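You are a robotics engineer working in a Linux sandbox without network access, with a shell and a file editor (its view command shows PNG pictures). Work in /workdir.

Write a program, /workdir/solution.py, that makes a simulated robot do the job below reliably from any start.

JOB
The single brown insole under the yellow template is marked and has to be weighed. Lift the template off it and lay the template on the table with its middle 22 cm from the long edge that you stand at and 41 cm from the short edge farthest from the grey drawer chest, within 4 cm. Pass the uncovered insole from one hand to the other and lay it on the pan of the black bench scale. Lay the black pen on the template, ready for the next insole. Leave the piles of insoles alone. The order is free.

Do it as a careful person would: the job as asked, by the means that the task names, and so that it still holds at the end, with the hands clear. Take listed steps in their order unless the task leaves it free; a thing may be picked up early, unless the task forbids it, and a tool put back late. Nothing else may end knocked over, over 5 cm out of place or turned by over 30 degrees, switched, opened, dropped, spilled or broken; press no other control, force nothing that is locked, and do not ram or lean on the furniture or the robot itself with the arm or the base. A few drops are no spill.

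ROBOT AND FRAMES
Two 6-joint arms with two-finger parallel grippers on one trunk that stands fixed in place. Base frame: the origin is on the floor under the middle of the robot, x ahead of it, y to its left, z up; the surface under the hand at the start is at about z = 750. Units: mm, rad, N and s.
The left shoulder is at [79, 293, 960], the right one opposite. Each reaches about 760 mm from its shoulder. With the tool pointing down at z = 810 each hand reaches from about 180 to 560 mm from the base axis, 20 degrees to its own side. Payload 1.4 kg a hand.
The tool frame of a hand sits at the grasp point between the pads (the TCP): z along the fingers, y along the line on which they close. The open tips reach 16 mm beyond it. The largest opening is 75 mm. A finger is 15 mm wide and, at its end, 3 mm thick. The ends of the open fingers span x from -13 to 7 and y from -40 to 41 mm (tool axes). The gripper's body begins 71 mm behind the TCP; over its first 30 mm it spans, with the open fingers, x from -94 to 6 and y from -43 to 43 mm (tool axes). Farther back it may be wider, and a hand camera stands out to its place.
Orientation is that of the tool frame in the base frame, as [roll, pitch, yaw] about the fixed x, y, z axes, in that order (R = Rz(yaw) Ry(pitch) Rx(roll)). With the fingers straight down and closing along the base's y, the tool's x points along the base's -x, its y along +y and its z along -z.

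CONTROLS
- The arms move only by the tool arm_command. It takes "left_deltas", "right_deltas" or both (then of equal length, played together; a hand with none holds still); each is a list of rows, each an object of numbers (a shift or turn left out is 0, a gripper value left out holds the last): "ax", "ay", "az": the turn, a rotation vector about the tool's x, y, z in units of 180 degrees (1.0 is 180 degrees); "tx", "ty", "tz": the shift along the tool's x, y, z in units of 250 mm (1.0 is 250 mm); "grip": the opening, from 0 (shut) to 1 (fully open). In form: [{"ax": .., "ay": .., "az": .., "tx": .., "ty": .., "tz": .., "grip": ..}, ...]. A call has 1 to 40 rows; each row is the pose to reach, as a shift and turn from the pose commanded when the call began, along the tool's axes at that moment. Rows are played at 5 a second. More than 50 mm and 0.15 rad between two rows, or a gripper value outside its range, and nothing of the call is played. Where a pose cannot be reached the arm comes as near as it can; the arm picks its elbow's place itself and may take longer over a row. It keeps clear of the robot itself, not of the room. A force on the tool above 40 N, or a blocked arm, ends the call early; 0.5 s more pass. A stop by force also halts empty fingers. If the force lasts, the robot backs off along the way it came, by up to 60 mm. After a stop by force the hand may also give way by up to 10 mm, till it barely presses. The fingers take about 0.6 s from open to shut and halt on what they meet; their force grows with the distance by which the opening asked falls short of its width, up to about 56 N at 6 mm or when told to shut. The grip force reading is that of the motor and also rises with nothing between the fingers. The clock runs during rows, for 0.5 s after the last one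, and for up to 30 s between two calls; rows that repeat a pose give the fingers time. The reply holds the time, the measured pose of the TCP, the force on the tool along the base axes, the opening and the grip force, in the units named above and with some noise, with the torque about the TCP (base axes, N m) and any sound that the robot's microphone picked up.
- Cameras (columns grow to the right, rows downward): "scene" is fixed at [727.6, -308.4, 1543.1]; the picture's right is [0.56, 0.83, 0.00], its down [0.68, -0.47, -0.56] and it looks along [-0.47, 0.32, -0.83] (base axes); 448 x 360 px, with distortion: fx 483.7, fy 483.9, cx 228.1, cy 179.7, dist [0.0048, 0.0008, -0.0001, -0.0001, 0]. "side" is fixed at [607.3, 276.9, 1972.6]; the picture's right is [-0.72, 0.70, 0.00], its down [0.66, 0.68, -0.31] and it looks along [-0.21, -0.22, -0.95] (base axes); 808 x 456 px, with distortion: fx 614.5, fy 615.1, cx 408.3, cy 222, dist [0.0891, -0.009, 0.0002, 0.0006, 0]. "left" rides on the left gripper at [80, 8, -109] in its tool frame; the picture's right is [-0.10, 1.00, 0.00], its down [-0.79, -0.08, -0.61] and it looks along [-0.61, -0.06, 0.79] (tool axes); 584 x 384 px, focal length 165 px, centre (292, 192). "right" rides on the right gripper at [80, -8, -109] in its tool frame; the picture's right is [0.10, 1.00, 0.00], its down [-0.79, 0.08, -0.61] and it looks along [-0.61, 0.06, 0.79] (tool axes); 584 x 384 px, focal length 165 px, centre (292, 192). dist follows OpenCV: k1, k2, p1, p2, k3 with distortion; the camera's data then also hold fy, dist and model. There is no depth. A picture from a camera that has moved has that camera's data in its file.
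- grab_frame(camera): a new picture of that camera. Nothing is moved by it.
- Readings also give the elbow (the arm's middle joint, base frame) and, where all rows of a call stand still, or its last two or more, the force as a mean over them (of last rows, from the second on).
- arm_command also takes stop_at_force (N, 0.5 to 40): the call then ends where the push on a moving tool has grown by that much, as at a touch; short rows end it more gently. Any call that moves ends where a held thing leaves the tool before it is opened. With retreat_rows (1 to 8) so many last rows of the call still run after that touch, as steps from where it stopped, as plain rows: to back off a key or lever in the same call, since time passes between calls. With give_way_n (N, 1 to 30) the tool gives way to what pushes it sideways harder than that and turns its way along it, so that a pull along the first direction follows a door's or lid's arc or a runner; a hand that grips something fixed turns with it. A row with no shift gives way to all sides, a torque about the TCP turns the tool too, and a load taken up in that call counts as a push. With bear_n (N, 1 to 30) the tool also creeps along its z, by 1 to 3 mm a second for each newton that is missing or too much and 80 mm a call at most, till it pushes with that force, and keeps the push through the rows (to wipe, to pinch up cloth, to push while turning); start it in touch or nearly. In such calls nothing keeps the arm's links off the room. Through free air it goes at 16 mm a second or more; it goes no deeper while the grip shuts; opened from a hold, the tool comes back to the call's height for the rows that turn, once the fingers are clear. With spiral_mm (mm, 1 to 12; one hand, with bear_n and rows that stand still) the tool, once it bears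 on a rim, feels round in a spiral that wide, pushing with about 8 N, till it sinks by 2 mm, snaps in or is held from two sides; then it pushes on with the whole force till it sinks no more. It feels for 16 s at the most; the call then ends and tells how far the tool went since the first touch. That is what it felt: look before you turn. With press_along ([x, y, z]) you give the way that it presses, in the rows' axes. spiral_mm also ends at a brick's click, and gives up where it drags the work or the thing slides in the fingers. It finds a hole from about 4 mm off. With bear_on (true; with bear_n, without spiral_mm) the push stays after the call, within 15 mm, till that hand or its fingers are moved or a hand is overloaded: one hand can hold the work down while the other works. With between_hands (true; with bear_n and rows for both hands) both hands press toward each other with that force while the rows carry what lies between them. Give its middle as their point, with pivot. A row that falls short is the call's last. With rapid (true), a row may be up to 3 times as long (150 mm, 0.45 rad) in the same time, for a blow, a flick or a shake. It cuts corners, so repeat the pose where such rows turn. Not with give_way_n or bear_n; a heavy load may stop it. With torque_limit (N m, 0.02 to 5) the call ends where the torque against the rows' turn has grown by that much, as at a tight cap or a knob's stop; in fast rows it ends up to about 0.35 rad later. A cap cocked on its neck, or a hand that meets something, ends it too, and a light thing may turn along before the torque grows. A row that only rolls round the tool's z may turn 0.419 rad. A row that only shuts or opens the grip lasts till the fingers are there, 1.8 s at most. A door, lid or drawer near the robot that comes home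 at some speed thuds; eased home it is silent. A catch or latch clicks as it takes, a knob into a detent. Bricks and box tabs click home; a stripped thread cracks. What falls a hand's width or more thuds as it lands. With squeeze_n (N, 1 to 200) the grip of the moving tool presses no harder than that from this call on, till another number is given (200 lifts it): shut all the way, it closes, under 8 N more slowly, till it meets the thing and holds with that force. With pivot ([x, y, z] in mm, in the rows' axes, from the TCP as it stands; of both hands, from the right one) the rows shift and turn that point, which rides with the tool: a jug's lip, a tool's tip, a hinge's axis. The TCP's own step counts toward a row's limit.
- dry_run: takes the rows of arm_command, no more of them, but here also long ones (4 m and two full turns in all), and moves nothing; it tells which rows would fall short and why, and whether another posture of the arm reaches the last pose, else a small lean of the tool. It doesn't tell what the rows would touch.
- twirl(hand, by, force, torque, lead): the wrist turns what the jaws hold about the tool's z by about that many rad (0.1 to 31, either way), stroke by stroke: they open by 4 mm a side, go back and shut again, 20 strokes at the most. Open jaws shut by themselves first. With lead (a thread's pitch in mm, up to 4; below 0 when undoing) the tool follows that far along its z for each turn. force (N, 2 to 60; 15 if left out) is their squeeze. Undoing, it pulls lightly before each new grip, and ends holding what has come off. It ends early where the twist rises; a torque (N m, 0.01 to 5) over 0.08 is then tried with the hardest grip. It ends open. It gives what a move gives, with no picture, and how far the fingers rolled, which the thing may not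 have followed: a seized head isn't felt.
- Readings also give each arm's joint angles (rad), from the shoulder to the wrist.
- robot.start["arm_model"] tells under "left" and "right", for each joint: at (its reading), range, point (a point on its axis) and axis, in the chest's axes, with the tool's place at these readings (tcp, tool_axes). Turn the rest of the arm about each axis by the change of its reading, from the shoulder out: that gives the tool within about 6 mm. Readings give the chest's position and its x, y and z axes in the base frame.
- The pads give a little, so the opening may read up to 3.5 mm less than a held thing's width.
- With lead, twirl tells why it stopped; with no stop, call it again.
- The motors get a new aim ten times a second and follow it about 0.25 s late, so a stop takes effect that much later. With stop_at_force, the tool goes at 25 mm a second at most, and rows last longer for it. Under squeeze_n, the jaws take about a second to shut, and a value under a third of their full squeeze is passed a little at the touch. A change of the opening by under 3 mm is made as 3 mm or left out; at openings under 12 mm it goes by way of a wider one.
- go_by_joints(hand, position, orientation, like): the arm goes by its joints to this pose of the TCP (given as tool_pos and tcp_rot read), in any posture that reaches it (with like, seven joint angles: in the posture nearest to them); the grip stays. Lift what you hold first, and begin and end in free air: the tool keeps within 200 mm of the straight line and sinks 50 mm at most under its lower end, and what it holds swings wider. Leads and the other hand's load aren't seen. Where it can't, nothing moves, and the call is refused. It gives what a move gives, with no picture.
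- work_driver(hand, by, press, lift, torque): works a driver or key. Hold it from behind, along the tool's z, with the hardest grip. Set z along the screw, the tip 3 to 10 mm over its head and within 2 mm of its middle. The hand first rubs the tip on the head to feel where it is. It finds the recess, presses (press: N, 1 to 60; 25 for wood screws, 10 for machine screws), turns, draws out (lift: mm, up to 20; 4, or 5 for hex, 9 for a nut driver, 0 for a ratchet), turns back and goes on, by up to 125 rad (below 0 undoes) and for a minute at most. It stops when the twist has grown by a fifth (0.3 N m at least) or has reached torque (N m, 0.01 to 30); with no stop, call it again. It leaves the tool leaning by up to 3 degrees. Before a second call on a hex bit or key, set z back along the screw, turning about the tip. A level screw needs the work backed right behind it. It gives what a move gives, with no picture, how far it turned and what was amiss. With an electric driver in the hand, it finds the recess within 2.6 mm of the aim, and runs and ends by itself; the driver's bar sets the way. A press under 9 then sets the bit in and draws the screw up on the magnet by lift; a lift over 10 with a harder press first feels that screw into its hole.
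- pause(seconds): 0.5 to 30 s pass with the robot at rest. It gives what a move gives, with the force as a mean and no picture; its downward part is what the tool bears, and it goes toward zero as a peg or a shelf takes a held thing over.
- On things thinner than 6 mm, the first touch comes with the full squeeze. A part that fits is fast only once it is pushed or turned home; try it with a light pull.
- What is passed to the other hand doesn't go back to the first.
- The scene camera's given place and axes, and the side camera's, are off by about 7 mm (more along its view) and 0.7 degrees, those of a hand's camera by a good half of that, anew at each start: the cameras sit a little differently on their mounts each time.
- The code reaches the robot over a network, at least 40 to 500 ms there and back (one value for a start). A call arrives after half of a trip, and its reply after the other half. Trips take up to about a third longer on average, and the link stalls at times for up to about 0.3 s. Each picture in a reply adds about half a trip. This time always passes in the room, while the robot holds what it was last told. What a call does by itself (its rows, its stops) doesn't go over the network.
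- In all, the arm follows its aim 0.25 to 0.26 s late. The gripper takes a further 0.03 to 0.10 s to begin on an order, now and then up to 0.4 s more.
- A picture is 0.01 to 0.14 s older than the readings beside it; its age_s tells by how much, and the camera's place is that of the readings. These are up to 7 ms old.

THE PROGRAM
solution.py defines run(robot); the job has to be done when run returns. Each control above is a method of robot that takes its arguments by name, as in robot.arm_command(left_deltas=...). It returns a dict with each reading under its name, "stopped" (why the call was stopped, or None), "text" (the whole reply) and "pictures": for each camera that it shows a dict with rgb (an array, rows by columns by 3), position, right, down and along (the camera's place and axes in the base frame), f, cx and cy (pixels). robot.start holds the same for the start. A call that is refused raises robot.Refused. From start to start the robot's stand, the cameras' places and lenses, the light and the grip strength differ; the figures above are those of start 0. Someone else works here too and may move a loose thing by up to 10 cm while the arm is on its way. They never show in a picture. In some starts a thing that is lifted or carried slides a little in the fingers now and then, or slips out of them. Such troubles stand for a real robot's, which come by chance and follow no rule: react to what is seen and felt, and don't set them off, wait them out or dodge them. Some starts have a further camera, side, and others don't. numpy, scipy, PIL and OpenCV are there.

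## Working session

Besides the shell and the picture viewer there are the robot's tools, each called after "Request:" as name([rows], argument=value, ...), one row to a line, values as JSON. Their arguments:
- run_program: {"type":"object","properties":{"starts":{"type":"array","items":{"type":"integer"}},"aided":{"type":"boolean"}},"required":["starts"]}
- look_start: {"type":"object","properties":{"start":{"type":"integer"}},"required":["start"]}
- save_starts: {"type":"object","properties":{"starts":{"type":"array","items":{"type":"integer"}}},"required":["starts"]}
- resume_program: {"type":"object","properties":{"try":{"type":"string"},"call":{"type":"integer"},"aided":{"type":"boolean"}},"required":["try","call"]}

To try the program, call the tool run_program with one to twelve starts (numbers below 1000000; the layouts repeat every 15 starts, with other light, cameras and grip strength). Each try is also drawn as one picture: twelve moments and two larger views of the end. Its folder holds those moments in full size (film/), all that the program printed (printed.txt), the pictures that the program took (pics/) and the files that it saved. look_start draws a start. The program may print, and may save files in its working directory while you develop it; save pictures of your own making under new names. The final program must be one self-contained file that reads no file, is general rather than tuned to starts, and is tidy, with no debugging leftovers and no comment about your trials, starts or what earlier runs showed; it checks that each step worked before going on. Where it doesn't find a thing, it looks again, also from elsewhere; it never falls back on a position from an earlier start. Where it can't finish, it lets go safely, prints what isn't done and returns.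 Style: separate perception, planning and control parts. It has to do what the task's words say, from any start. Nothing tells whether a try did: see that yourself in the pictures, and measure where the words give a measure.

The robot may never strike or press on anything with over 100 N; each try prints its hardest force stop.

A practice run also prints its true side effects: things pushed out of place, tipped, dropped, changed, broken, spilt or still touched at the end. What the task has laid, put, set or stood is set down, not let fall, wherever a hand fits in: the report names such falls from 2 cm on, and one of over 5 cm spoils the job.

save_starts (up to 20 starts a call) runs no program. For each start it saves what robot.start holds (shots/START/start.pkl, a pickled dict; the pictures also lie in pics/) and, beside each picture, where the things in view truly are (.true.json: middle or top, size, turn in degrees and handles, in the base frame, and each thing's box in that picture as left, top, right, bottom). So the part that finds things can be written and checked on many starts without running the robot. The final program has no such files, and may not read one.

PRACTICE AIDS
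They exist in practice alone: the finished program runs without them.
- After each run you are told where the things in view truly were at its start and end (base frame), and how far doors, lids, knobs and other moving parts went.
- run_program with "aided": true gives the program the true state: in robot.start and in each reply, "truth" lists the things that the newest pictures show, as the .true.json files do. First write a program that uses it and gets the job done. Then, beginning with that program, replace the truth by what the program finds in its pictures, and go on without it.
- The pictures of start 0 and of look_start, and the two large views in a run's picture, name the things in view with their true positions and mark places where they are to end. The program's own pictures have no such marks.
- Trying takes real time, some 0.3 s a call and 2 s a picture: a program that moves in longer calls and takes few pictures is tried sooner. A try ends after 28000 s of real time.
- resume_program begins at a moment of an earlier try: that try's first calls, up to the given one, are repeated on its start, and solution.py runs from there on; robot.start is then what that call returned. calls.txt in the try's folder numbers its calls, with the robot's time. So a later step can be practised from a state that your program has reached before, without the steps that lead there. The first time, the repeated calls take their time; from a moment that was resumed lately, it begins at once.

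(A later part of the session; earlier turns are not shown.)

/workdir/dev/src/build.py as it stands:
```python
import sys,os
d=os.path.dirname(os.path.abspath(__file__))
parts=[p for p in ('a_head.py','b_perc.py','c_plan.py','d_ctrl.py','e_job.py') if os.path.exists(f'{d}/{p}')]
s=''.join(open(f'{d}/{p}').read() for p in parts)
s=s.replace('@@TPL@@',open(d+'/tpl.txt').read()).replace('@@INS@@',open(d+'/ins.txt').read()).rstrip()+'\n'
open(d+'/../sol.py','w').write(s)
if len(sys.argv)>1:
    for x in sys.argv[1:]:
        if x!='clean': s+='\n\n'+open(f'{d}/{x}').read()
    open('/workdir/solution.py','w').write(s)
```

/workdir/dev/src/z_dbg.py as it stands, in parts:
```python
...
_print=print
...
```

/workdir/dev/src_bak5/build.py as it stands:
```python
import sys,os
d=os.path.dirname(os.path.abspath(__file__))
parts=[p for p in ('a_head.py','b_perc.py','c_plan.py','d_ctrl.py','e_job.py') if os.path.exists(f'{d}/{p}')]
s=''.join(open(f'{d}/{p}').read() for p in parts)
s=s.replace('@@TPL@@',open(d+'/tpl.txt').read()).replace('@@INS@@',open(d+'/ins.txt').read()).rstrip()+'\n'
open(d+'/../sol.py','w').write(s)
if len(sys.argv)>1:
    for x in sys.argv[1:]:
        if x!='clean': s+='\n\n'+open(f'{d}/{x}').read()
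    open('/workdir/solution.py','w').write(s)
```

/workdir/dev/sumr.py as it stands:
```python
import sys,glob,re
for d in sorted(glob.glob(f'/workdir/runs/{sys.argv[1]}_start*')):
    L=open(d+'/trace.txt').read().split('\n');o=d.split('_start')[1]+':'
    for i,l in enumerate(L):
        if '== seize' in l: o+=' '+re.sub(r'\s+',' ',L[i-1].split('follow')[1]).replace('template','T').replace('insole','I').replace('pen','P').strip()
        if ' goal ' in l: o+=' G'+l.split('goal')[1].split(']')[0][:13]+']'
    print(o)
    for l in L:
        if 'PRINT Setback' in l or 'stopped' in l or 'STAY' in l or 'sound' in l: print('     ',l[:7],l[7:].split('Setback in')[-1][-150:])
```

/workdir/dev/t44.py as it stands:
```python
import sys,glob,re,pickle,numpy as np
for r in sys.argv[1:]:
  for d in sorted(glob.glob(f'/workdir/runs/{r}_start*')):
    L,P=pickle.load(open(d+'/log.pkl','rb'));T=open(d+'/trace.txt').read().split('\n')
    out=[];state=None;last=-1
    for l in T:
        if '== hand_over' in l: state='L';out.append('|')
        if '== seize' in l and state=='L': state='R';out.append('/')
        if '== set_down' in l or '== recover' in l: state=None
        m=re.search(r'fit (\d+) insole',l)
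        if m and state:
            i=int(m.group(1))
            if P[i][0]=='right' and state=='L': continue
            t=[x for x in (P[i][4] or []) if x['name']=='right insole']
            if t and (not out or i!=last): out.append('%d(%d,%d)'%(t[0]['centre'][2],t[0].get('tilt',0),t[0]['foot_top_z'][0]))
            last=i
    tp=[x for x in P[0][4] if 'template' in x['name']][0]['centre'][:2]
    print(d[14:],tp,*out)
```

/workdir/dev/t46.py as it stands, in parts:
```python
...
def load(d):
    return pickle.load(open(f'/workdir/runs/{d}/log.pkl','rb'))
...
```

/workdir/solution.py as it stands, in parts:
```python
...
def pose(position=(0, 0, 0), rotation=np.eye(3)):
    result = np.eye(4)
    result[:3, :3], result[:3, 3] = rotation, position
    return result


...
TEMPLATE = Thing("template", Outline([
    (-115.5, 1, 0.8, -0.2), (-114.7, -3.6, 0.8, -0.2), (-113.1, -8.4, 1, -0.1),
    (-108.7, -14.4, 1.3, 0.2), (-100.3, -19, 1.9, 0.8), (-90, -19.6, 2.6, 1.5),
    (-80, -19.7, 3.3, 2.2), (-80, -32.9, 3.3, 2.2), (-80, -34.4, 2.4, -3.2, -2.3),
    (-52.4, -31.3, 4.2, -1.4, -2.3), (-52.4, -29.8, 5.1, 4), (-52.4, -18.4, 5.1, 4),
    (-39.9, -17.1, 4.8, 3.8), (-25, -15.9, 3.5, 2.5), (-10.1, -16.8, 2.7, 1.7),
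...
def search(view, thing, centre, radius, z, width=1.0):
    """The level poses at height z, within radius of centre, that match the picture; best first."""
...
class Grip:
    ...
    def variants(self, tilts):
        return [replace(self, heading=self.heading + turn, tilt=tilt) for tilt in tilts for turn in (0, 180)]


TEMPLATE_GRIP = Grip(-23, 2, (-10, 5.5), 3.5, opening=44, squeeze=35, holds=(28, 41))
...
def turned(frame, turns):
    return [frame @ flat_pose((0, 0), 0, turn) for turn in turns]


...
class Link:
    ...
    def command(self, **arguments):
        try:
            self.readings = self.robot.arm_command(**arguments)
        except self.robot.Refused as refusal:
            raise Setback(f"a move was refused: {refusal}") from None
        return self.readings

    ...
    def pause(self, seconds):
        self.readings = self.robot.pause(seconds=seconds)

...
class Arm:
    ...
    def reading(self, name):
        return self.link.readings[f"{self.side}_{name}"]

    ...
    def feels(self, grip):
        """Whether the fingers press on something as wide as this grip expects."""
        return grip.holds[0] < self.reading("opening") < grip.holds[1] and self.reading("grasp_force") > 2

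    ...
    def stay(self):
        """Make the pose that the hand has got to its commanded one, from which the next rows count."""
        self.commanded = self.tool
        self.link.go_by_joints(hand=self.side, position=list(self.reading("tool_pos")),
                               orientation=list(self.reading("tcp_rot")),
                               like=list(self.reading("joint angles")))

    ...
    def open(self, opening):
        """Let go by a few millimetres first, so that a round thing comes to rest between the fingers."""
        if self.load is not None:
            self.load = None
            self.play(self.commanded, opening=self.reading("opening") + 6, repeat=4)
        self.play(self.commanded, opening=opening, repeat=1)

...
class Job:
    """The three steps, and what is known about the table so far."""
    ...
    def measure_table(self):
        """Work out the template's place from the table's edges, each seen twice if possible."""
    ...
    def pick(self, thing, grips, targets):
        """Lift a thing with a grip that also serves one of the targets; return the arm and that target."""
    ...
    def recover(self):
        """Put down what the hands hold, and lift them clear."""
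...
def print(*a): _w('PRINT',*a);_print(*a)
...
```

```bash
cd /workdir && python3 - <<'EOF'
import glob,re
for d in sorted(glob.glob(f'runs/047_start*')):
    T=open(d+'/trace.txt').read().split('\n');on=False;out=[];q=[]
    for l in T:
        if '== hand_over' in l: on=True;out.append('|');q=[]
        if '== seize' in l or '== recover' in l: on=False
        if not on: continue
        m=re.search(r'fit (\d+) insole ([\d.]+)',l)
        if m: q.append((int(m[1]),float(m[2])))
        if ' follow ' in l: out.append('%.2f'%max(x for i,x in q if i==q[-1][0]))
    print(d[5:],' '.join(out))
EOF
cd dev && python3 sumr.py 047 | cut -c1-150; python3 t44.py 047 | cut -c1-150; cd src && python3 build.py clean && python3 /tmp/lint.py /workdir/solution.py && tail -8 /workdir/solution.py
```

```text
047_start138 | 0.86 0.86 0.94 0.96
047_start140 | 0.76 0.76 0.82 0.81
047_start141 | 0.84 0.84 0.84 0.81
047_start142 | 0.86 0.83 0.79
047_start143 | 0.92 0.92 0.90
047_start333710 | 0.83 0.81 0.75 0.72
138: G [499.6 -13.5] T [-20.6 4.5 1.9] I [-81.6 -1.9 -3.3] I [-11.5 -5.7 -7.2] P [ 1.2 -0.8 -8.2]
140: G [539.1  20.5] T [-23.6 3.7 2.6] T [-25.1 0.5 -4.5] I [-79.5 -0.7 -2.7] I [-9. -3.7 -4.7] P [ 0.5 -3. -6.2]
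        48.0      STAY left [] [0.45, 0.74, 0.0, 1.58, 0.21, 1.44, -0.34]
        48.8    mv l [531.3  63.9 795.5] err [ 4.7 26.4  7.6] F [-2.1  0.8 -0.3] o 0.0 27.4 stopped in row 6 (left hand): the held thing left the tool
        50.5   laying the template at its place on the table: the template slipped out of the left hand.
141: G [463.9 -51.3] T [-22.2 2.3 2.9] I [-84. -2.5 -1.6] I [-11.2 -6.1 -4.7] P [ 4.6 -0.9 -5.4]
        69.9   passing the insole from hand to hand onto the scale: the insole has moved.
142: G [579.9  55.7] T [-22.3 3. 2.7] I [-79.9 -0.2 -2.5] I [-8.1 -6.3 -7.2] P [ 1.2 0.2 -5.7]
143: G [575.  -86.1] T [-20.6 3.5 2.5] I [-79.3 -2.3 -2.9] I [-10.5 -3.2 -7.5] P [-15.5 -1.2 -6.1]
333710: G [535.4  16.6] T [-21.6 2.5 2.3] I [-79.2 -1. -2.8] I [-11.8 -5.1 -7. ] P [ 0.4 0.1 -6.3]
047_start138 [537.0, 134.0] | 810(3,799) / 811(3,799) 808(0,801)
047_start140 [572.0, 169.0] | 797(19,749) 826(11,796) 828(11,798) / 827(11,797) 807(4,795)
047_start141 [501.0, 98.0] | 810(2,800) / 808(3,796) 805(2,796)
047_start142 [608.0, 205.0] | 816(4,802) 813(4,798) / 814(4,799) 801(2,792)
047_start143 [608.0, 63.0] | 811(6,792) 811(5,795) / 809(4,793) 805(1,796)
047_start333710 [572.0, 169.0] | 817(3,805) 815(3,803) / 814(3,802) 802(2,793)
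unused top run
no doc __init__ 14
no doc __init__ 10
no doc __init__ 9
1526 lines


def run(robot):
    job = Job(robot)
    try:
        job.work()
    finally:
        job.finish()
```

Request:
run_program(starts=[159,160,161,162,163,164,165,166,167,168,169,170])

```text
start 159: the program ran to its end; ended at 245 s after 231 calls; force stops 0; side effects: none; picture: runs/048_start159/film.png
truly, at the start (base frame, mm): left marking template middle [537.0, 134.0, 759.0], turned -45.0 degrees; table marking spot top [516.0, -49.0, 750.0], turned -135.0 degrees; right insole middle [545.0, 135.0, 756.0], turned -45.0 degrees; bench scale pan top [416.0, -190.0, 768.0], turned -135.0 degrees; pen middle [341.0, 24.0, 755.0], turned -108.0 degrees; bench scale tare button middle [303.0, -155.0, 769.0], slid to -0.0 (shut 0.0, open 2.0); bench scale middle [403.0, -177.0, 759.0], turned -135.0 degrees; paper slip middle [576.0, -237.0, 751.0], its own corners [[568.0, -193.0, 750.0], [532.0, -228.0, 750.0], [585.0, -281.0, 750.0], [620.0, -245.0, 750.0]], 100% lying open; marked left insole middle [308.0, -444.0, 805.0], turned 136.0 degrees; marked left insole middle [324.0, -432.0, 768.0], turned 137.0 degrees; marked left insole middle [308.0, -454.0, 818.0], turned 132.0 degrees; marked left insole middle [318.0, -447.0, 793.0], turned 136.0 degrees; marked left insole middle [311.0, -460.0, 824.0], turned 131.0 degrees; marked left insole middle [321.0, -452.0, 799.0], turned 135.0 degrees; wedge insole middle [671.0, -159.0, 812.0], turned -147.0 degrees; marked left insole middle [314.0, -457.0, 812.0], turned 132.0 degrees
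truly, at the end (base frame, mm): left marking template middle [510.0, -14.0, 755.0], turned -46.0 degrees; table marking spot top [516.0, -49.0, 750.0], turned -135.0 degrees; right insole middle [409.0, -191.0, 773.0], turned -134.0 degrees; bench scale pan top [416.0, -190.0, 768.0], turned -135.0 degrees; pen middle [526.0, -28.0, 764.0], turned -45.0 degrees; marked left insole middle [311.0, -460.0, 824.0], turned 131.0 degrees; marked left insole middle [308.0, -454.0, 818.0], turned 132.0 degrees; marked left insole middle [314.0, -457.0, 812.0], turned 132.0 degrees; marked left insole middle [308.0, -444.0, 805.0], turned 136.0 degrees; marked left insole middle [321.0, -452.0, 799.0], turned 135.0 degrees; marked left insole middle [318.0, -447.0, 793.0], turned 136.0 degrees; marked left insole middle [327.0, -450.0, 787.0], turned 138.0 degrees; marked left insole middle [335.0, -449.0, 781.0], turned 138.0 degrees; marked left insole middle [330.0, -446.0, 775.0], turned 136.0 degrees; marked left insole middle [324.0, -432.0, 768.0], turned 137.0 degrees; marked left insole middle [335.0, -441.0, 761.0], turned 142.0 degrees
truly, parts that move: bench scale tare button slides from 0 (shut) to 2 (open) mm: -0 at the start, -0 to -0 on the way, -0 at the end
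Done: laying the template at its place on the table
Done: passing the insole from hand to hand onto the scale
Done: laying the pen on the template

start 160: the program ran to its end; ended at 273 s after 278 calls; force stops 0; side effects: none; picture: runs/048_start160/film.png
truly, at the start (base frame, mm): left marking template middle [572.0, 99.0, 759.0], turned -45.0 degrees; table marking spot top [552.0, -85.0, 750.0], turned -135.0 degrees; right insole middle [580.0, 100.0, 756.0], turned -45.0 degrees; bench scale pan top [451.0, -225.0, 768.0], turned -135.0 degrees; pen middle [376.0, -11.0, 755.0], turned -108.0 degrees; bench scale tare button middle [339.0, -190.0, 769.0], slid to -0.0 (shut 0.0, open 2.0); bench scale middle [438.0, -212.0, 759.0], turned -135.0 degrees; marked left insole middle [344.0, -479.0, 805.0], turned 136.0 degrees; marked left insole middle [344.0, -489.0, 818.0], turned 132.0 degrees; marked left insole middle [346.0, -495.0, 824.0], turned 131.0 degrees; marked left insole middle [359.0, -467.0, 768.0], turned 137.0 degrees; marked left insole middle [354.0, -482.0, 793.0], turned 136.0 degrees; marked left insole middle [349.0, -492.0, 812.0], turned 132.0 degrees; marked left insole middle [356.0, -487.0, 799.0], turned 135.0 degrees; marked left insole middle [363.0, -486.0, 787.0], turned 138.0 degrees; marked left insole middle [365.0, -482.0, 775.0], turned 136.0 degrees
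truly, at the end (base frame, mm): left marking template middle [545.0, -55.0, 755.0], turned -47.0 degrees; table marking spot top [552.0, -85.0, 750.0], turned -135.0 degrees; right insole middle [453.0, -228.0, 773.0], turned -137.0 degrees; bench scale pan top [451.0, -225.0, 768.0], turned -135.0 degrees; pen middle [562.0, -67.0, 764.0], turned -46.0 degrees; marked left insole middle [346.0, -495.0, 824.0], turned 131.0 degrees; marked left insole middle [344.0, -489.0, 818.0], turned 132.0 degrees; marked left insole middle [344.0, -479.0, 805.0], turned 136.0 degrees; marked left insole middle [349.0, -492.0, 812.0], turned 132.0 degrees; marked left insole middle [356.0, -487.0, 799.0], turned 135.0 degrees; marked left insole middle [354.0, -482.0, 793.0], turned 136.0 degrees; marked left insole middle [363.0, -486.0, 787.0], turned 138.0 degrees; marked left insole middle [371.0, -485.0, 781.0], turned 138.0 degrees; marked left insole middle [359.0, -467.0, 768.0], turned 137.0 degrees; marked left insole middle [365.0, -482.0, 775.0], turned 136.0 degrees; marked left insole middle [371.0, -476.0, 761.0], turned 142.0 degrees
truly, parts that move: bench scale tare button slides from 0 (shut) to 2 (open) mm: -0 at the start, -0 to -0 on the way, -0 at the end
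Setback in passing the insole from hand to hand onto the scale: the insole has moved.
Done: laying the template at its place on the table
Done: passing the insole from hand to hand onto the scale
Done: laying the pen on the template

start 161: the program ran to its end; ended at 206 s after 211 calls; force stops 0; side effects: none; picture: runs/048_start161/film.png
truly, at the start (base frame, mm): left marking template middle [572.0, 169.0, 759.0], turned -45.0 degrees; table marking spot top [552.0, -14.0, 750.0], turned -135.0 degrees; right insole middle [580.0, 170.0, 756.0], turned -45.0 degrees; bench scale pan top [451.0, -154.0, 768.0], turned -135.0 degrees; pen middle [376.0, 59.0, 755.0], turned -108.0 degrees; bench scale tare button middle [339.0, -120.0, 769.0], slid to -0.0 (shut 0.0, open 2.0); bench scale middle [438.0, -141.0, 759.0], turned -135.0 degrees; marked left insole middle [344.0, -408.0, 805.0], turned 136.0 degrees; marked left insole middle [344.0, -418.0, 818.0], turned 132.0 degrees; marked left insole middle [359.0, -396.0, 768.0], turned 137.0 degrees; marked left insole middle [354.0, -411.0, 793.0], turned 136.0 degrees; marked left insole middle [346.0, -425.0, 824.0], turned 131.0 degrees; marked left insole middle [349.0, -422.0, 812.0], turned 132.0 degrees; marked left insole middle [356.0, -416.0, 799.0], turned 135.0 degrees; left insole middle [681.0, 267.0, 791.0], turned -45.0 degrees; left insole middle [679.0, 273.0, 785.0], turned -45.0 degrees
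truly, at the end (base frame, mm): left marking template middle [531.0, 11.0, 755.0], turned -47.0 degrees; table marking spot top [552.0, -14.0, 750.0], turned -135.0 degrees; right insole middle [455.0, -164.0, 773.0], turned -135.0 degrees; bench scale pan top [451.0, -154.0, 768.0], turned -135.0 degrees; pen middle [545.0, 3.0, 764.0], turned -47.0 degrees; marked left insole middle [346.0, -425.0, 824.0], turned 131.0 degrees; marked left insole middle [344.0, -418.0, 818.0], turned 132.0 degrees; marked left insole middle [349.0, -422.0, 812.0], turned 132.0 degrees; marked left insole middle [344.0, -408.0, 805.0], turned 136.0 degrees; marked left insole middle [356.0, -416.0, 799.0], turned 135.0 degrees; marked left insole middle [354.0, -411.0, 793.0], turned 136.0 degrees; marked left insole middle [362.0, -415.0, 787.0], turned 138.0 degrees; marked left insole middle [370.0, -414.0, 781.0], turned 138.0 degrees; marked left insole middle [365.0, -411.0, 775.0], turned 136.0 degrees; marked left insole middle [359.0, -396.0, 768.0], turned 137.0 degrees; marked left insole middle [371.0, -406.0, 761.0], turned 142.0 degrees
truly, parts that move: bench scale tare button slides from 0 (shut) to 2 (open) mm: -0 at the start, -0 to -0 on the way, -0 at the end
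Done: laying the template at its place on the table
Done: passing the insole from hand to hand onto the scale
Done: laying the pen on the template

start 162: the program ran to its end; ended at 270 s after 266 calls; force stops 0; side effects: none; picture: runs/048_start162/film.png
truly, at the start (base frame, mm): left marking template middle [572.0, 99.0, 759.0], turned -45.0 degrees; table marking spot top [552.0, -85.0, 750.0], turned -135.0 degrees; right insole middle [580.0, 100.0, 756.0], turned -45.0 degrees; bench scale pan top [451.0, -225.0, 768.0], turned -135.0 degrees; pen middle [376.0, -11.0, 755.0], turned -108.0 degrees; bench scale tare button middle [339.0, -190.0, 769.0], slid to -0.0 (shut 0.0, open 2.0); bench scale middle [438.0, -212.0, 759.0], turned -135.0 degrees; marked left insole middle [344.0, -479.0, 805.0], turned 136.0 degrees; marked left insole middle [344.0, -489.0, 818.0], turned 132.0 degrees; marked left insole middle [346.0, -495.0, 824.0], turned 131.0 degrees; marked left insole middle [349.0, -492.0, 812.0], turned 132.0 degrees; marked left insole middle [354.0, -482.0, 793.0], turned 136.0 degrees; marked left insole middle [359.0, -467.0, 768.0], turned 137.0 degrees; marked left insole middle [356.0, -487.0, 799.0], turned 135.0 degrees; marked left insole middle [363.0, -486.0, 787.0], turned 138.0 degrees; marked left insole middle [365.0, -482.0, 775.0], turned 136.0 degrees
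truly, at the end (base frame, mm): left marking template middle [531.0, -50.0, 755.0], turned -46.0 degrees; table marking spot top [552.0, -85.0, 750.0], turned -135.0 degrees; right insole middle [435.0, -226.0, 773.0], turned -136.0 degrees; bench scale pan top [451.0, -225.0, 768.0], turned -135.0 degrees; pen middle [549.0, -64.0, 764.0], turned -47.0 degrees; marked left insole middle [346.0, -495.0, 824.0], turned 131.0 degrees; marked left insole middle [344.0, -489.0, 818.0], turned 132.0 degrees; marked left insole middle [344.0, -479.0, 805.0], turned 136.0 degrees; marked left insole middle [349.0, -492.0, 812.0], turned 132.0 degrees; marked left insole middle [356.0, -487.0, 799.0], turned 135.0 degrees; marked left insole middle [354.0, -482.0, 793.0], turned 136.0 degrees; marked left insole middle [363.0, -486.0, 787.0], turned 138.0 degrees; marked left insole middle [371.0, -485.0, 781.0], turned 138.0 degrees; marked left insole middle [359.0, -467.0, 768.0], turned 137.0 degrees; marked left insole middle [365.0, -482.0, 775.0], turned 136.0 degrees; marked left insole middle [371.0, -476.0, 761.0], turned 142.0 degrees
truly, parts that move: bench scale tare button slides from 0 (shut) to 2 (open) mm: -0 at the start, -0 to -0 on the way, -0 at the end
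Setback in laying the template at its place on the table: the template slipped out of the left hand.
Done: laying the template at its place on the table
Done: passing the insole from hand to hand onto the scale
Done: laying the pen on the template

start 163: the program ran to its end; ended at 253 s after 240 calls; force stops 0; side effects: none; picture: runs/048_start163/film.png
truly, at the start (base frame, mm): left marking template middle [572.0, 169.0, 759.0], turned -45.0 degrees; table marking spot top [552.0, -14.0, 750.0], turned -135.0 degrees; right insole middle [580.0, 170.0, 756.0], turned -45.0 degrees; bench scale pan top [451.0, -154.0, 768.0], turned -135.0 degrees; pen middle [376.0, 59.0, 755.0], turned -108.0 degrees; bench scale tare button middle [339.0, -119.0, 769.0], slid to -0.0 (shut 0.0, open 2.0); bench scale middle [438.0, -141.0, 759.0], turned -135.0 degrees; marked left insole middle [344.0, -408.0, 805.0], turned 136.0 degrees; marked left insole middle [344.0, -418.0, 818.0], turned 132.0 degrees; marked left insole middle [346.0, -425.0, 824.0], turned 131.0 degrees; marked left insole middle [349.0, -422.0, 812.0], turned 132.0 degrees; marked left insole middle [354.0, -411.0, 793.0], turned 136.0 degrees; marked left insole middle [356.0, -416.0, 799.0], turned 135.0 degrees; marked left insole middle [359.0, -396.0, 768.0], turned 137.0 degrees; marked left insole middle [363.0, -415.0, 787.0], turned 138.0 degrees; marked left insole middle [365.0, -411.0, 775.0], turned 136.0 degrees
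truly, at the end (base frame, mm): left marking template middle [539.0, 1.0, 755.0], turned -46.0 degrees; table marking spot top [552.0, -14.0, 750.0], turned -135.0 degrees; right insole middle [456.0, -150.0, 773.0], turned -134.0 degrees; bench scale pan top [451.0, -154.0, 768.0], turned -135.0 degrees; pen middle [555.0, -8.0, 764.0], turned -46.0 degrees; marked left insole middle [346.0, -425.0, 824.0], turned 131.0 degrees; marked left insole middle [344.0, -418.0, 818.0], turned 132.0 degrees; marked left insole middle [349.0, -422.0, 812.0], turned 132.0 degrees; marked left insole middle [344.0, -408.0, 805.0], turned 136.0 degrees; marked left insole middle [356.0, -416.0, 799.0], turned 135.0 degrees; marked left insole middle [354.0, -411.0, 793.0], turned 136.0 degrees; marked left insole middle [363.0, -415.0, 787.0], turned 138.0 degrees; marked left insole middle [371.0, -414.0, 781.0], turned 138.0 degrees; marked left insole middle [365.0, -411.0, 775.0], turned 136.0 degrees; marked left insole middle [359.0, -396.0, 768.0], turned 137.0 degrees; marked left insole middle [371.0, -405.0, 761.0], turned 142.0 degrees
truly, parts that move: bench scale tare button slides from 0 (shut) to 2 (open) mm: -0 at the start, -0 to -0 on the way, -0 at the end
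Done: laying the template at its place on the table
Done: passing the insole from hand to hand onto the scale
Done: laying the pen on the template

start 164: the program ran to its end; ended at 281 s after 254 calls; force stops 0; side effects: none; picture: runs/048_start164/film.png
truly, at the start (base frame, mm): left marking template middle [572.0, 169.0, 759.0], turned -45.0 degrees; table marking spot top [552.0, -14.0, 750.0], turned -135.0 degrees; right insole middle [580.0, 170.0, 756.0], turned -45.0 degrees; bench scale pan top [451.0, -154.0, 768.0], turned -135.0 degrees; pen middle [376.0, 59.0, 755.0], turned -108.0 degrees; bench scale tare button middle [339.0, -120.0, 769.0], slid to -0.0 (shut 0.0, open 2.0); bench scale middle [438.0, -141.0, 759.0], turned -135.0 degrees; marked left insole middle [344.0, -408.0, 805.0], turned 136.0 degrees; marked left insole middle [344.0, -418.0, 818.0], turned 132.0 degrees; marked left insole middle [346.0, -425.0, 824.0], turned 131.0 degrees; marked left insole middle [349.0, -422.0, 812.0], turned 132.0 degrees; marked left insole middle [354.0, -411.0, 793.0], turned 136.0 degrees; marked left insole middle [359.0, -396.0, 768.0], turned 137.0 degrees; marked left insole middle [356.0, -416.0, 799.0], turned 135.0 degrees; marked left insole middle [362.0, -415.0, 787.0], turned 138.0 degrees; marked left insole middle [365.0, -411.0, 775.0], turned 136.0 degrees
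truly, at the end (base frame, mm): left marking template middle [551.0, 28.0, 755.0], turned -47.0 degrees; table marking spot top [552.0, -14.0, 750.0], turned -135.0 degrees; right insole middle [464.0, -148.0, 772.0], turned -137.0 degrees; bench scale pan top [451.0, -154.0, 768.0], turned -135.0 degrees; pen middle [566.0, 10.0, 764.0], turned -47.0 degrees; marked left insole middle [346.0, -425.0, 824.0], turned 131.0 degrees; marked left insole middle [344.0, -418.0, 818.0], turned 132.0 degrees; marked left insole middle [349.0, -422.0, 812.0], turned 132.0 degrees; marked left insole middle [344.0, -408.0, 805.0], turned 136.0 degrees; marked left insole middle [356.0, -416.0, 799.0], turned 135.0 degrees; marked left insole middle [354.0, -411.0, 793.0], turned 136.0 degrees; marked left insole middle [362.0, -415.0, 787.0], turned 138.0 degrees; marked left insole middle [370.0, -414.0, 781.0], turned 138.0 degrees; marked left insole middle [365.0, -411.0, 775.0], turned 136.0 degrees; marked left insole middle [359.0, -396.0, 768.0], turned 137.0 degrees; marked left insole middle [371.0, -406.0, 761.0], turned 142.0 degrees
truly, parts that move: bench scale tare button slides from 0 (shut) to 2 (open) mm: -0 at the start, -0 to -0 on the way, -0 at the end
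Setback in laying the template at its place on the table: the template slipped out of the left hand.
Done: laying the template at its place on the table
Done: passing the insole from hand to hand onto the scale
Done: laying the pen on the template

start 165: the program ran to its end; ended at 218 s after 206 calls; force stops 0; side effects: none; picture: runs/048_start165/film.png
truly, at the start (base frame, mm): left marking template middle [501.0, 98.0, 759.0], turned -45.0 degrees; table marking spot top [481.0, -85.0, 750.0], turned -135.0 degrees; right insole middle [510.0, 99.0, 756.0], turned -45.0 degrees; bench scale pan top [380.0, -225.0, 768.0], turned -135.0 degrees; pen middle [305.0, -11.0, 755.0], turned -108.0 degrees; bench scale middle [368.0, -212.0, 759.0], turned -135.0 degrees; bench scale tare button middle [268.0, -190.0, 769.0], slid to -0.0 (shut 0.0, open 2.0); paper slip middle [541.0, -272.0, 751.0], its own corners [[532.0, -228.0, 750.0], [497.0, -264.0, 750.0], [549.0, -316.0, 750.0], [585.0, -281.0, 750.0]], 100% lying open; wedge insole middle [645.0, -217.0, 842.0], turned -148.0 degrees; wedge insole middle [643.0, -206.0, 835.0], turned -148.0 degrees; wedge insole middle [642.0, -209.0, 828.0], turned -145.0 degrees; wedge insole middle [636.0, -194.0, 812.0], turned -147.0 degrees; wedge insole middle [653.0, -229.0, 849.0], turned -150.0 degrees; wedge insole middle [642.0, -198.0, 820.0], turned -146.0 degrees; wedge insole middle [640.0, -194.0, 805.0], turned -143.0 degrees; wedge insole middle [663.0, -246.0, 864.0], turned -152.0 degrees
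truly, at the end (base frame, mm): left marking template middle [458.0, -50.0, 755.0], turned -45.0 degrees; table marking spot top [481.0, -85.0, 750.0], turned -135.0 degrees; right insole middle [376.0, -225.0, 773.0], turned -135.0 degrees; bench scale pan top [380.0, -225.0, 768.0], turned -135.0 degrees; pen middle [477.0, -60.0, 764.0], turned -44.0 degrees; marked left insole middle [275.0, -495.0, 824.0], turned 131.0 degrees; marked left insole middle [273.0, -489.0, 818.0], turned 132.0 degrees; marked left insole middle [279.0, -492.0, 812.0], turned 132.0 degrees; marked left insole middle [273.0, -479.0, 805.0], turned 136.0 degrees; marked left insole middle [285.0, -487.0, 799.0], turned 135.0 degrees; marked left insole middle [283.0, -482.0, 793.0], turned 136.0 degrees; marked left insole middle [292.0, -486.0, 787.0], turned 138.0 degrees; marked left insole middle [300.0, -485.0, 781.0], turned 138.0 degrees; marked left insole middle [294.0, -482.0, 775.0], turned 136.0 degrees; marked left insole middle [288.0, -467.0, 768.0], turned 137.0 degrees; marked left insole middle [300.0, -476.0, 761.0], turned 142.0 degrees
truly, parts that move: bench scale tare button slides from 0 (shut) to 2 (open) mm: -0 at the start, -0 to -0 on the way, -0 at the end
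Done: laying the template at its place on the table
Done: passing the insole from hand to hand onto the scale
Done: laying the pen on the template

start 166: the program ran to its end; ended at 219 s after 221 calls; force stops 0; side effects: none; picture: runs/048_start166/film.png
truly, at the start (base frame, mm): left marking template middle [607.0, 205.0, 759.0], turned -45.0 degrees; table marking spot top [587.0, 21.0, 750.0], turned -135.0 degrees; right insole middle [616.0, 206.0, 756.0], turned -45.0 degrees; bench scale pan top [487.0, -119.0, 768.0], turned -135.0 degrees; pen middle [412.0, 95.0, 755.0], turned -108.0 degrees; bench scale tare button middle [374.0, -84.0, 769.0], slid to -0.0 (shut 0.0, open 2.0); bench scale middle [474.0, -106.0, 759.0], turned -135.0 degrees; marked left insole middle [379.0, -373.0, 805.0], turned 136.0 degrees; marked left insole middle [379.0, -383.0, 818.0], turned 132.0 degrees; marked left insole middle [381.0, -389.0, 824.0], turned 131.0 degrees; marked left insole middle [385.0, -386.0, 812.0], turned 132.0 degrees; marked left insole middle [389.0, -376.0, 793.0], turned 136.0 degrees; marked left insole middle [395.0, -361.0, 768.0], turned 137.0 degrees; marked left insole middle [391.0, -381.0, 799.0], turned 135.0 degrees; marked left insole middle [398.0, -380.0, 787.0], turned 138.0 degrees; marked left insole middle [400.0, -376.0, 775.0], turned 136.0 degrees
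truly, at the end (base frame, mm): left marking template middle [570.0, 45.0, 755.0], turned -47.0 degrees; table marking spot top [587.0, 21.0, 750.0], turned -135.0 degrees; right insole middle [484.0, -127.0, 773.0], turned -135.0 degrees; bench scale pan top [487.0, -119.0, 768.0], turned -135.0 degrees; pen middle [594.0, 29.0, 764.0], turned -45.0 degrees; marked left insole middle [381.0, -389.0, 824.0], turned 131.0 degrees; marked left insole middle [379.0, -383.0, 818.0], turned 132.0 degrees; marked left insole middle [385.0, -386.0, 812.0], turned 132.0 degrees; marked left insole middle [379.0, -373.0, 805.0], turned 136.0 degrees; marked left insole middle [391.0, -381.0, 799.0], turned 135.0 degrees; marked left insole middle [389.0, -376.0, 793.0], turned 136.0 degrees; marked left insole middle [398.0, -380.0, 787.0], turned 138.0 degrees; marked left insole middle [406.0, -379.0, 781.0], turned 138.0 degrees; marked left insole middle [400.0, -376.0, 775.0], turned 136.0 degrees; marked left insole middle [395.0, -361.0, 768.0], turned 137.0 degrees; marked left insole middle [406.0, -370.0, 761.0], turned 142.0 degrees
truly, parts that move: bench scale tare button slides from 0 (shut) to 2 (open) mm: -0 at the start, -0 to -0 on the way, -0 at the end
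Done: laying the template at its place on the table
Done: passing the insole from hand to hand onto the scale
Done: laying the pen on the template

start 167: the program ran to its end; ended at 238 s after 225 calls; force stops 0; side effects: none; picture: runs/048_start167/film.png
truly, at the start (base frame, mm): left marking template middle [608.0, 63.0, 759.0], turned -45.0 degrees; table marking spot top [587.0, -120.0, 750.0], turned -135.0 degrees; right insole middle [616.0, 64.0, 756.0], turned -45.0 degrees; bench scale pan top [486.0, -260.0, 768.0], turned -135.0 degrees; pen middle [412.0, -47.0, 755.0], turned -108.0 degrees; bench scale tare button middle [374.0, -226.0, 769.0], slid to -0.0 (shut 0.0, open 2.0); bench scale middle [474.0, -247.0, 759.0], turned -135.0 degrees; marked left insole middle [379.0, -514.0, 805.0], turned 136.0 degrees; marked left insole middle [379.0, -524.0, 818.0], turned 132.0 degrees; marked left insole middle [394.0, -502.0, 768.0], turned 137.0 degrees; marked left insole middle [381.0, -531.0, 824.0], turned 131.0 degrees; marked left insole middle [389.0, -517.0, 793.0], turned 136.0 degrees; marked left insole middle [385.0, -528.0, 812.0], turned 132.0 degrees; marked left insole middle [391.0, -522.0, 799.0], turned 135.0 degrees; marked left insole middle [398.0, -521.0, 787.0], turned 138.0 degrees; marked left insole middle [400.0, -517.0, 775.0], turned 136.0 degrees
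truly, at the end (base frame, mm): left marking template middle [583.0, -87.0, 755.0], turned -46.0 degrees; table marking spot top [587.0, -120.0, 750.0], turned -135.0 degrees; right insole middle [471.0, -255.0, 773.0], turned -137.0 degrees; bench scale pan top [487.0, -260.0, 768.0], turned -135.0 degrees; pen middle [601.0, -106.0, 764.0], turned -45.0 degrees; marked left insole middle [381.0, -531.0, 824.0], turned 131.0 degrees; marked left insole middle [379.0, -524.0, 818.0], turned 132.0 degrees; marked left insole middle [379.0, -514.0, 805.0], turned 136.0 degrees; marked left insole middle [385.0, -528.0, 812.0], turned 132.0 degrees; marked left insole middle [391.0, -522.0, 799.0], turned 135.0 degrees; marked left insole middle [389.0, -517.0, 793.0], turned 136.0 degrees; marked left insole middle [398.0, -521.0, 787.0], turned 138.0 degrees; marked left insole middle [394.0, -502.0, 768.0], turned 137.0 degrees; marked left insole middle [406.0, -520.0, 781.0], turned 138.0 degrees; marked left insole middle [400.0, -517.0, 775.0], turned 136.0 degrees; marked left insole middle [406.0, -512.0, 761.0], turned 142.0 degrees
truly, parts that move: bench scale tare button slides from 0 (shut) to 2 (open) mm: -0 at the start, -0 to -0 on the way, -0 at the end
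Done: laying the template at its place on the table
Done: passing the insole from hand to hand onto the scale
Done: laying the pen on the template

start 168: the program ran to its end; ended at 288 s after 224 calls; force stops 0; side effects: none; picture: runs/048_start168/film.png
truly, at the start (base frame, mm): left marking template middle [537.0, 134.0, 759.0], turned -45.0 degrees; table marking spot top [516.0, -49.0, 750.0], turned -135.0 degrees; right insole middle [545.0, 135.0, 756.0], turned -45.0 degrees; bench scale pan top [416.0, -189.0, 768.0], turned -135.0 degrees; pen middle [341.0, 24.0, 755.0], turned -108.0 degrees; bench scale tare button middle [303.0, -155.0, 769.0], slid to -0.0 (shut 0.0, open 2.0); bench scale middle [403.0, -177.0, 759.0], turned -135.0 degrees; paper slip middle [576.0, -237.0, 751.0], its own corners [[568.0, -193.0, 750.0], [533.0, -228.0, 750.0], [585.0, -281.0, 750.0], [620.0, -245.0, 750.0]], 100% lying open; marked left insole middle [308.0, -443.0, 805.0], turned 136.0 degrees; marked left insole middle [309.0, -454.0, 818.0], turned 132.0 degrees; marked left insole middle [311.0, -460.0, 824.0], turned 131.0 degrees; marked left insole middle [314.0, -457.0, 812.0], turned 132.0 degrees; marked left insole middle [319.0, -447.0, 793.0], turned 136.0 degrees; marked left insole middle [324.0, -432.0, 768.0], turned 137.0 degrees; marked left insole middle [321.0, -452.0, 799.0], turned 135.0 degrees; marked left insole middle [327.0, -450.0, 787.0], turned 138.0 degrees
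truly, at the end (base frame, mm): left marking template middle [499.0, -16.0, 755.0], turned -46.0 degrees; table marking spot top [516.0, -49.0, 750.0], turned -135.0 degrees; right insole middle [412.0, -186.0, 773.0], turned -135.0 degrees; bench scale pan top [416.0, -189.0, 768.0], turned -135.0 degrees; pen middle [519.0, -33.0, 764.0], turned -45.0 degrees; marked left insole middle [311.0, -460.0, 824.0], turned 131.0 degrees; marked left insole middle [309.0, -454.0, 818.0], turned 132.0 degrees; marked left insole middle [314.0, -457.0, 812.0], turned 132.0 degrees; marked left insole middle [308.0, -443.0, 805.0], turned 136.0 degrees; marked left insole middle [321.0, -452.0, 799.0], turned 135.0 degrees; marked left insole middle [319.0, -447.0, 793.0], turned 136.0 degrees; marked left insole middle [327.0, -450.0, 787.0], turned 138.0 degrees; marked left insole middle [335.0, -449.0, 781.0], turned 138.0 degrees; marked left insole middle [330.0, -446.0, 775.0], turned 136.0 degrees; marked left insole middle [324.0, -432.0, 768.0], turned 137.0 degrees; marked left insole middle [336.0, -441.0, 761.0], turned 142.0 degrees
truly, parts that move: bench scale tare button slides from 0 (shut) to 2 (open) mm: -0 at the start, -0 to -0 on the way, -0 at the end
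Done: laying the template at its place on the table
Done: passing the insole from hand to hand onto the scale
Done: laying the pen on the template

start 169: the program ran to its end; ended at 268 s after 240 calls; force stops 0; side effects: none; picture: runs/048_start169/film.png
truly, at the start (base frame, mm): left marking template middle [572.0, 99.0, 759.0], turned -45.0 degrees; table marking spot top [552.0, -85.0, 750.0], turned -135.0 degrees; right insole middle [580.0, 100.0, 756.0], turned -45.0 degrees; bench scale pan top [451.0, -225.0, 768.0], turned -135.0 degrees; pen middle [376.0, -11.0, 755.0], turned -108.0 degrees; bench scale tare button middle [339.0, -190.0, 769.0], slid to -0.0 (shut 0.0, open 2.0); bench scale middle [438.0, -212.0, 759.0], turned -135.0 degrees; marked left insole middle [344.0, -479.0, 805.0], turned 136.0 degrees; marked left insole middle [344.0, -489.0, 818.0], turned 132.0 degrees; marked left insole middle [346.0, -495.0, 824.0], turned 131.0 degrees; marked left insole middle [349.0, -492.0, 812.0], turned 132.0 degrees; marked left insole middle [354.0, -482.0, 793.0], turned 136.0 degrees; marked left insole middle [359.0, -467.0, 768.0], turned 137.0 degrees; marked left insole middle [356.0, -487.0, 799.0], turned 135.0 degrees; marked left insole middle [363.0, -486.0, 787.0], turned 138.0 degrees; marked left insole middle [365.0, -482.0, 775.0], turned 136.0 degrees
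truly, at the end (base frame, mm): left marking template middle [533.0, -55.0, 755.0], turned -46.0 degrees; table marking spot top [552.0, -85.0, 750.0], turned -135.0 degrees; right insole middle [451.0, -222.0, 773.0], turned -134.0 degrees; bench scale pan top [451.0, -225.0, 768.0], turned -135.0 degrees; pen middle [553.0, -70.0, 764.0], turned -45.0 degrees; marked left insole middle [346.0, -495.0, 824.0], turned 131.0 degrees; marked left insole middle [344.0, -489.0, 818.0], turned 132.0 degrees; marked left insole middle [344.0, -479.0, 805.0], turned 136.0 degrees; marked left insole middle [349.0, -492.0, 812.0], turned 132.0 degrees; marked left insole middle [356.0, -487.0, 799.0], turned 135.0 degrees; marked left insole middle [354.0, -482.0, 793.0], turned 136.0 degrees; marked left insole middle [363.0, -486.0, 787.0], turned 138.0 degrees; marked left insole middle [371.0, -485.0, 781.0], turned 138.0 degrees; marked left insole middle [359.0, -467.0, 768.0], turned 137.0 degrees; marked left insole middle [365.0, -482.0, 775.0], turned 136.0 degrees; marked left insole middle [371.0, -476.0, 761.0], turned 142.0 degrees
truly, parts that move: bench scale tare button slides from 0 (shut) to 2 (open) mm: -0 at the start, -0 to -0 on the way, -0 at the end
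Done: laying the template at its place on the table
Done: passing the insole from hand to hand onto the scale
Done: laying the pen on the template

start 170: the program ran to its end; ended at 276 s after 264 calls; force stops 0; side effects: none; picture: runs/048_start170/film.png
truly, at the start (base frame, mm): left marking template middle [572.0, 169.0, 759.0], turned -45.0 degrees; table marking spot top [552.0, -14.0, 750.0], turned -135.0 degrees; right insole middle [580.0, 170.0, 756.0], turned -45.0 degrees; bench scale pan top [451.0, -154.0, 768.0], turned -135.0 degrees; pen middle [376.0, 59.0, 755.0], turned -108.0 degrees; bench scale tare button middle [339.0, -120.0, 769.0], slid to -0.0 (shut 0.0, open 2.0); bench scale middle [438.0, -141.0, 759.0], turned -135.0 degrees; marked left insole middle [344.0, -408.0, 805.0], turned 136.0 degrees; marked left insole middle [344.0, -418.0, 818.0], turned 132.0 degrees; marked left insole middle [346.0, -425.0, 824.0], turned 131.0 degrees; marked left insole middle [359.0, -396.0, 768.0], turned 137.0 degrees; marked left insole middle [354.0, -411.0, 793.0], turned 136.0 degrees; marked left insole middle [349.0, -422.0, 812.0], turned 132.0 degrees; marked left insole middle [356.0, -416.0, 799.0], turned 135.0 degrees; paper slip middle [612.0, -202.0, 751.0], its own corners [[603.0, -158.0, 750.0], [568.0, -193.0, 750.0], [620.0, -245.0, 750.0], [655.0, -210.0, 750.0]], 100% lying open; marked left insole middle [362.0, -415.0, 787.0], turned 138.0 degrees
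truly, at the end (base frame, mm): left marking template middle [539.0, 15.0, 755.0], turned -46.0 degrees; table marking spot top [552.0, -14.0, 750.0], turned -135.0 degrees; right insole middle [447.0, -149.0, 773.0], turned -136.0 degrees; bench scale pan top [451.0, -154.0, 768.0], turned -135.0 degrees; pen middle [555.0, 3.0, 764.0], turned -46.0 degrees; marked left insole middle [346.0, -425.0, 824.0], turned 131.0 degrees; marked left insole middle [344.0, -418.0, 818.0], turned 132.0 degrees; marked left insole middle [349.0, -422.0, 812.0], turned 132.0 degrees; marked left insole middle [344.0, -408.0, 805.0], turned 136.0 degrees; marked left insole middle [356.0, -416.0, 799.0], turned 135.0 degrees; marked left insole middle [354.0, -411.0, 793.0], turned 136.0 degrees; marked left insole middle [362.0, -415.0, 787.0], turned 138.0 degrees; marked left insole middle [370.0, -414.0, 781.0], turned 138.0 degrees; marked left insole middle [365.0, -411.0, 775.0], turned 136.0 degrees; marked left insole middle [359.0, -396.0, 768.0], turned 137.0 degrees; marked left insole middle [371.0, -406.0, 761.0], turned 142.0 degrees
truly, parts that move: bench scale tare button slides from 0 (shut) to 2 (open) mm: -0 at the start, -0 to -0 on the way, -0 at the end
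Setback in laying the template at its place on the table: the template slipped out of the left hand.
Done: laying the template at its place on the table
Done: passing the insole from hand to hand onto the scale
Done: laying the pen on the template
```

```bash
cd /workdir/dev && cp /workdir/solution.py final_048.py && cat > src/x_shake.py <<'EOF'
def _shake(self):
    self.measure_table()
    arm,target=self.pick(TEMPLATE,TEMPLATE_GRIP.variants((35,42)),turned(self.goal,(0,10,20,-10)))
    home=arm.commanded.copy();d=np.r_[(target[:2,3]-self.places[TEMPLATE][:2,3]),0];log=[]
    for k in range(16):
        goal=pose(d*(k%2==0)+[0,0,20*(k%4<2)])@home
        ch=inv(arm.commanded)@goal;s=ch[:3,3];n=4 if k<8 else 2
        rows=[dict(zip(('tx','ty','tz'),(s/250*(i+1)/n).tolist())) for i in range(n)]
        r=self.link.command(left_deltas=rows,**({'rapid':True} if n==2 else {}));arm.commanded=goal
        log.append('%.1f/%.0f'%(r['left_opening'],r['left_grasp_force']))
        if r['stopped'] or not arm.feels(arm.load.grip):
            self.link.pause(0.5);log.append('STOP -> %.1f/%.0f'%(arm.reading('opening'),arm.reading('grasp_force')));arm.load=None;arm.stay();break
    _print(' '.join(log))
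Job.work=_shake
Job.finish=lambda self:self.recover()
EOF
cd src && python3 build.py z_dbg.py x_shake.py
```

```text
(no output)
```

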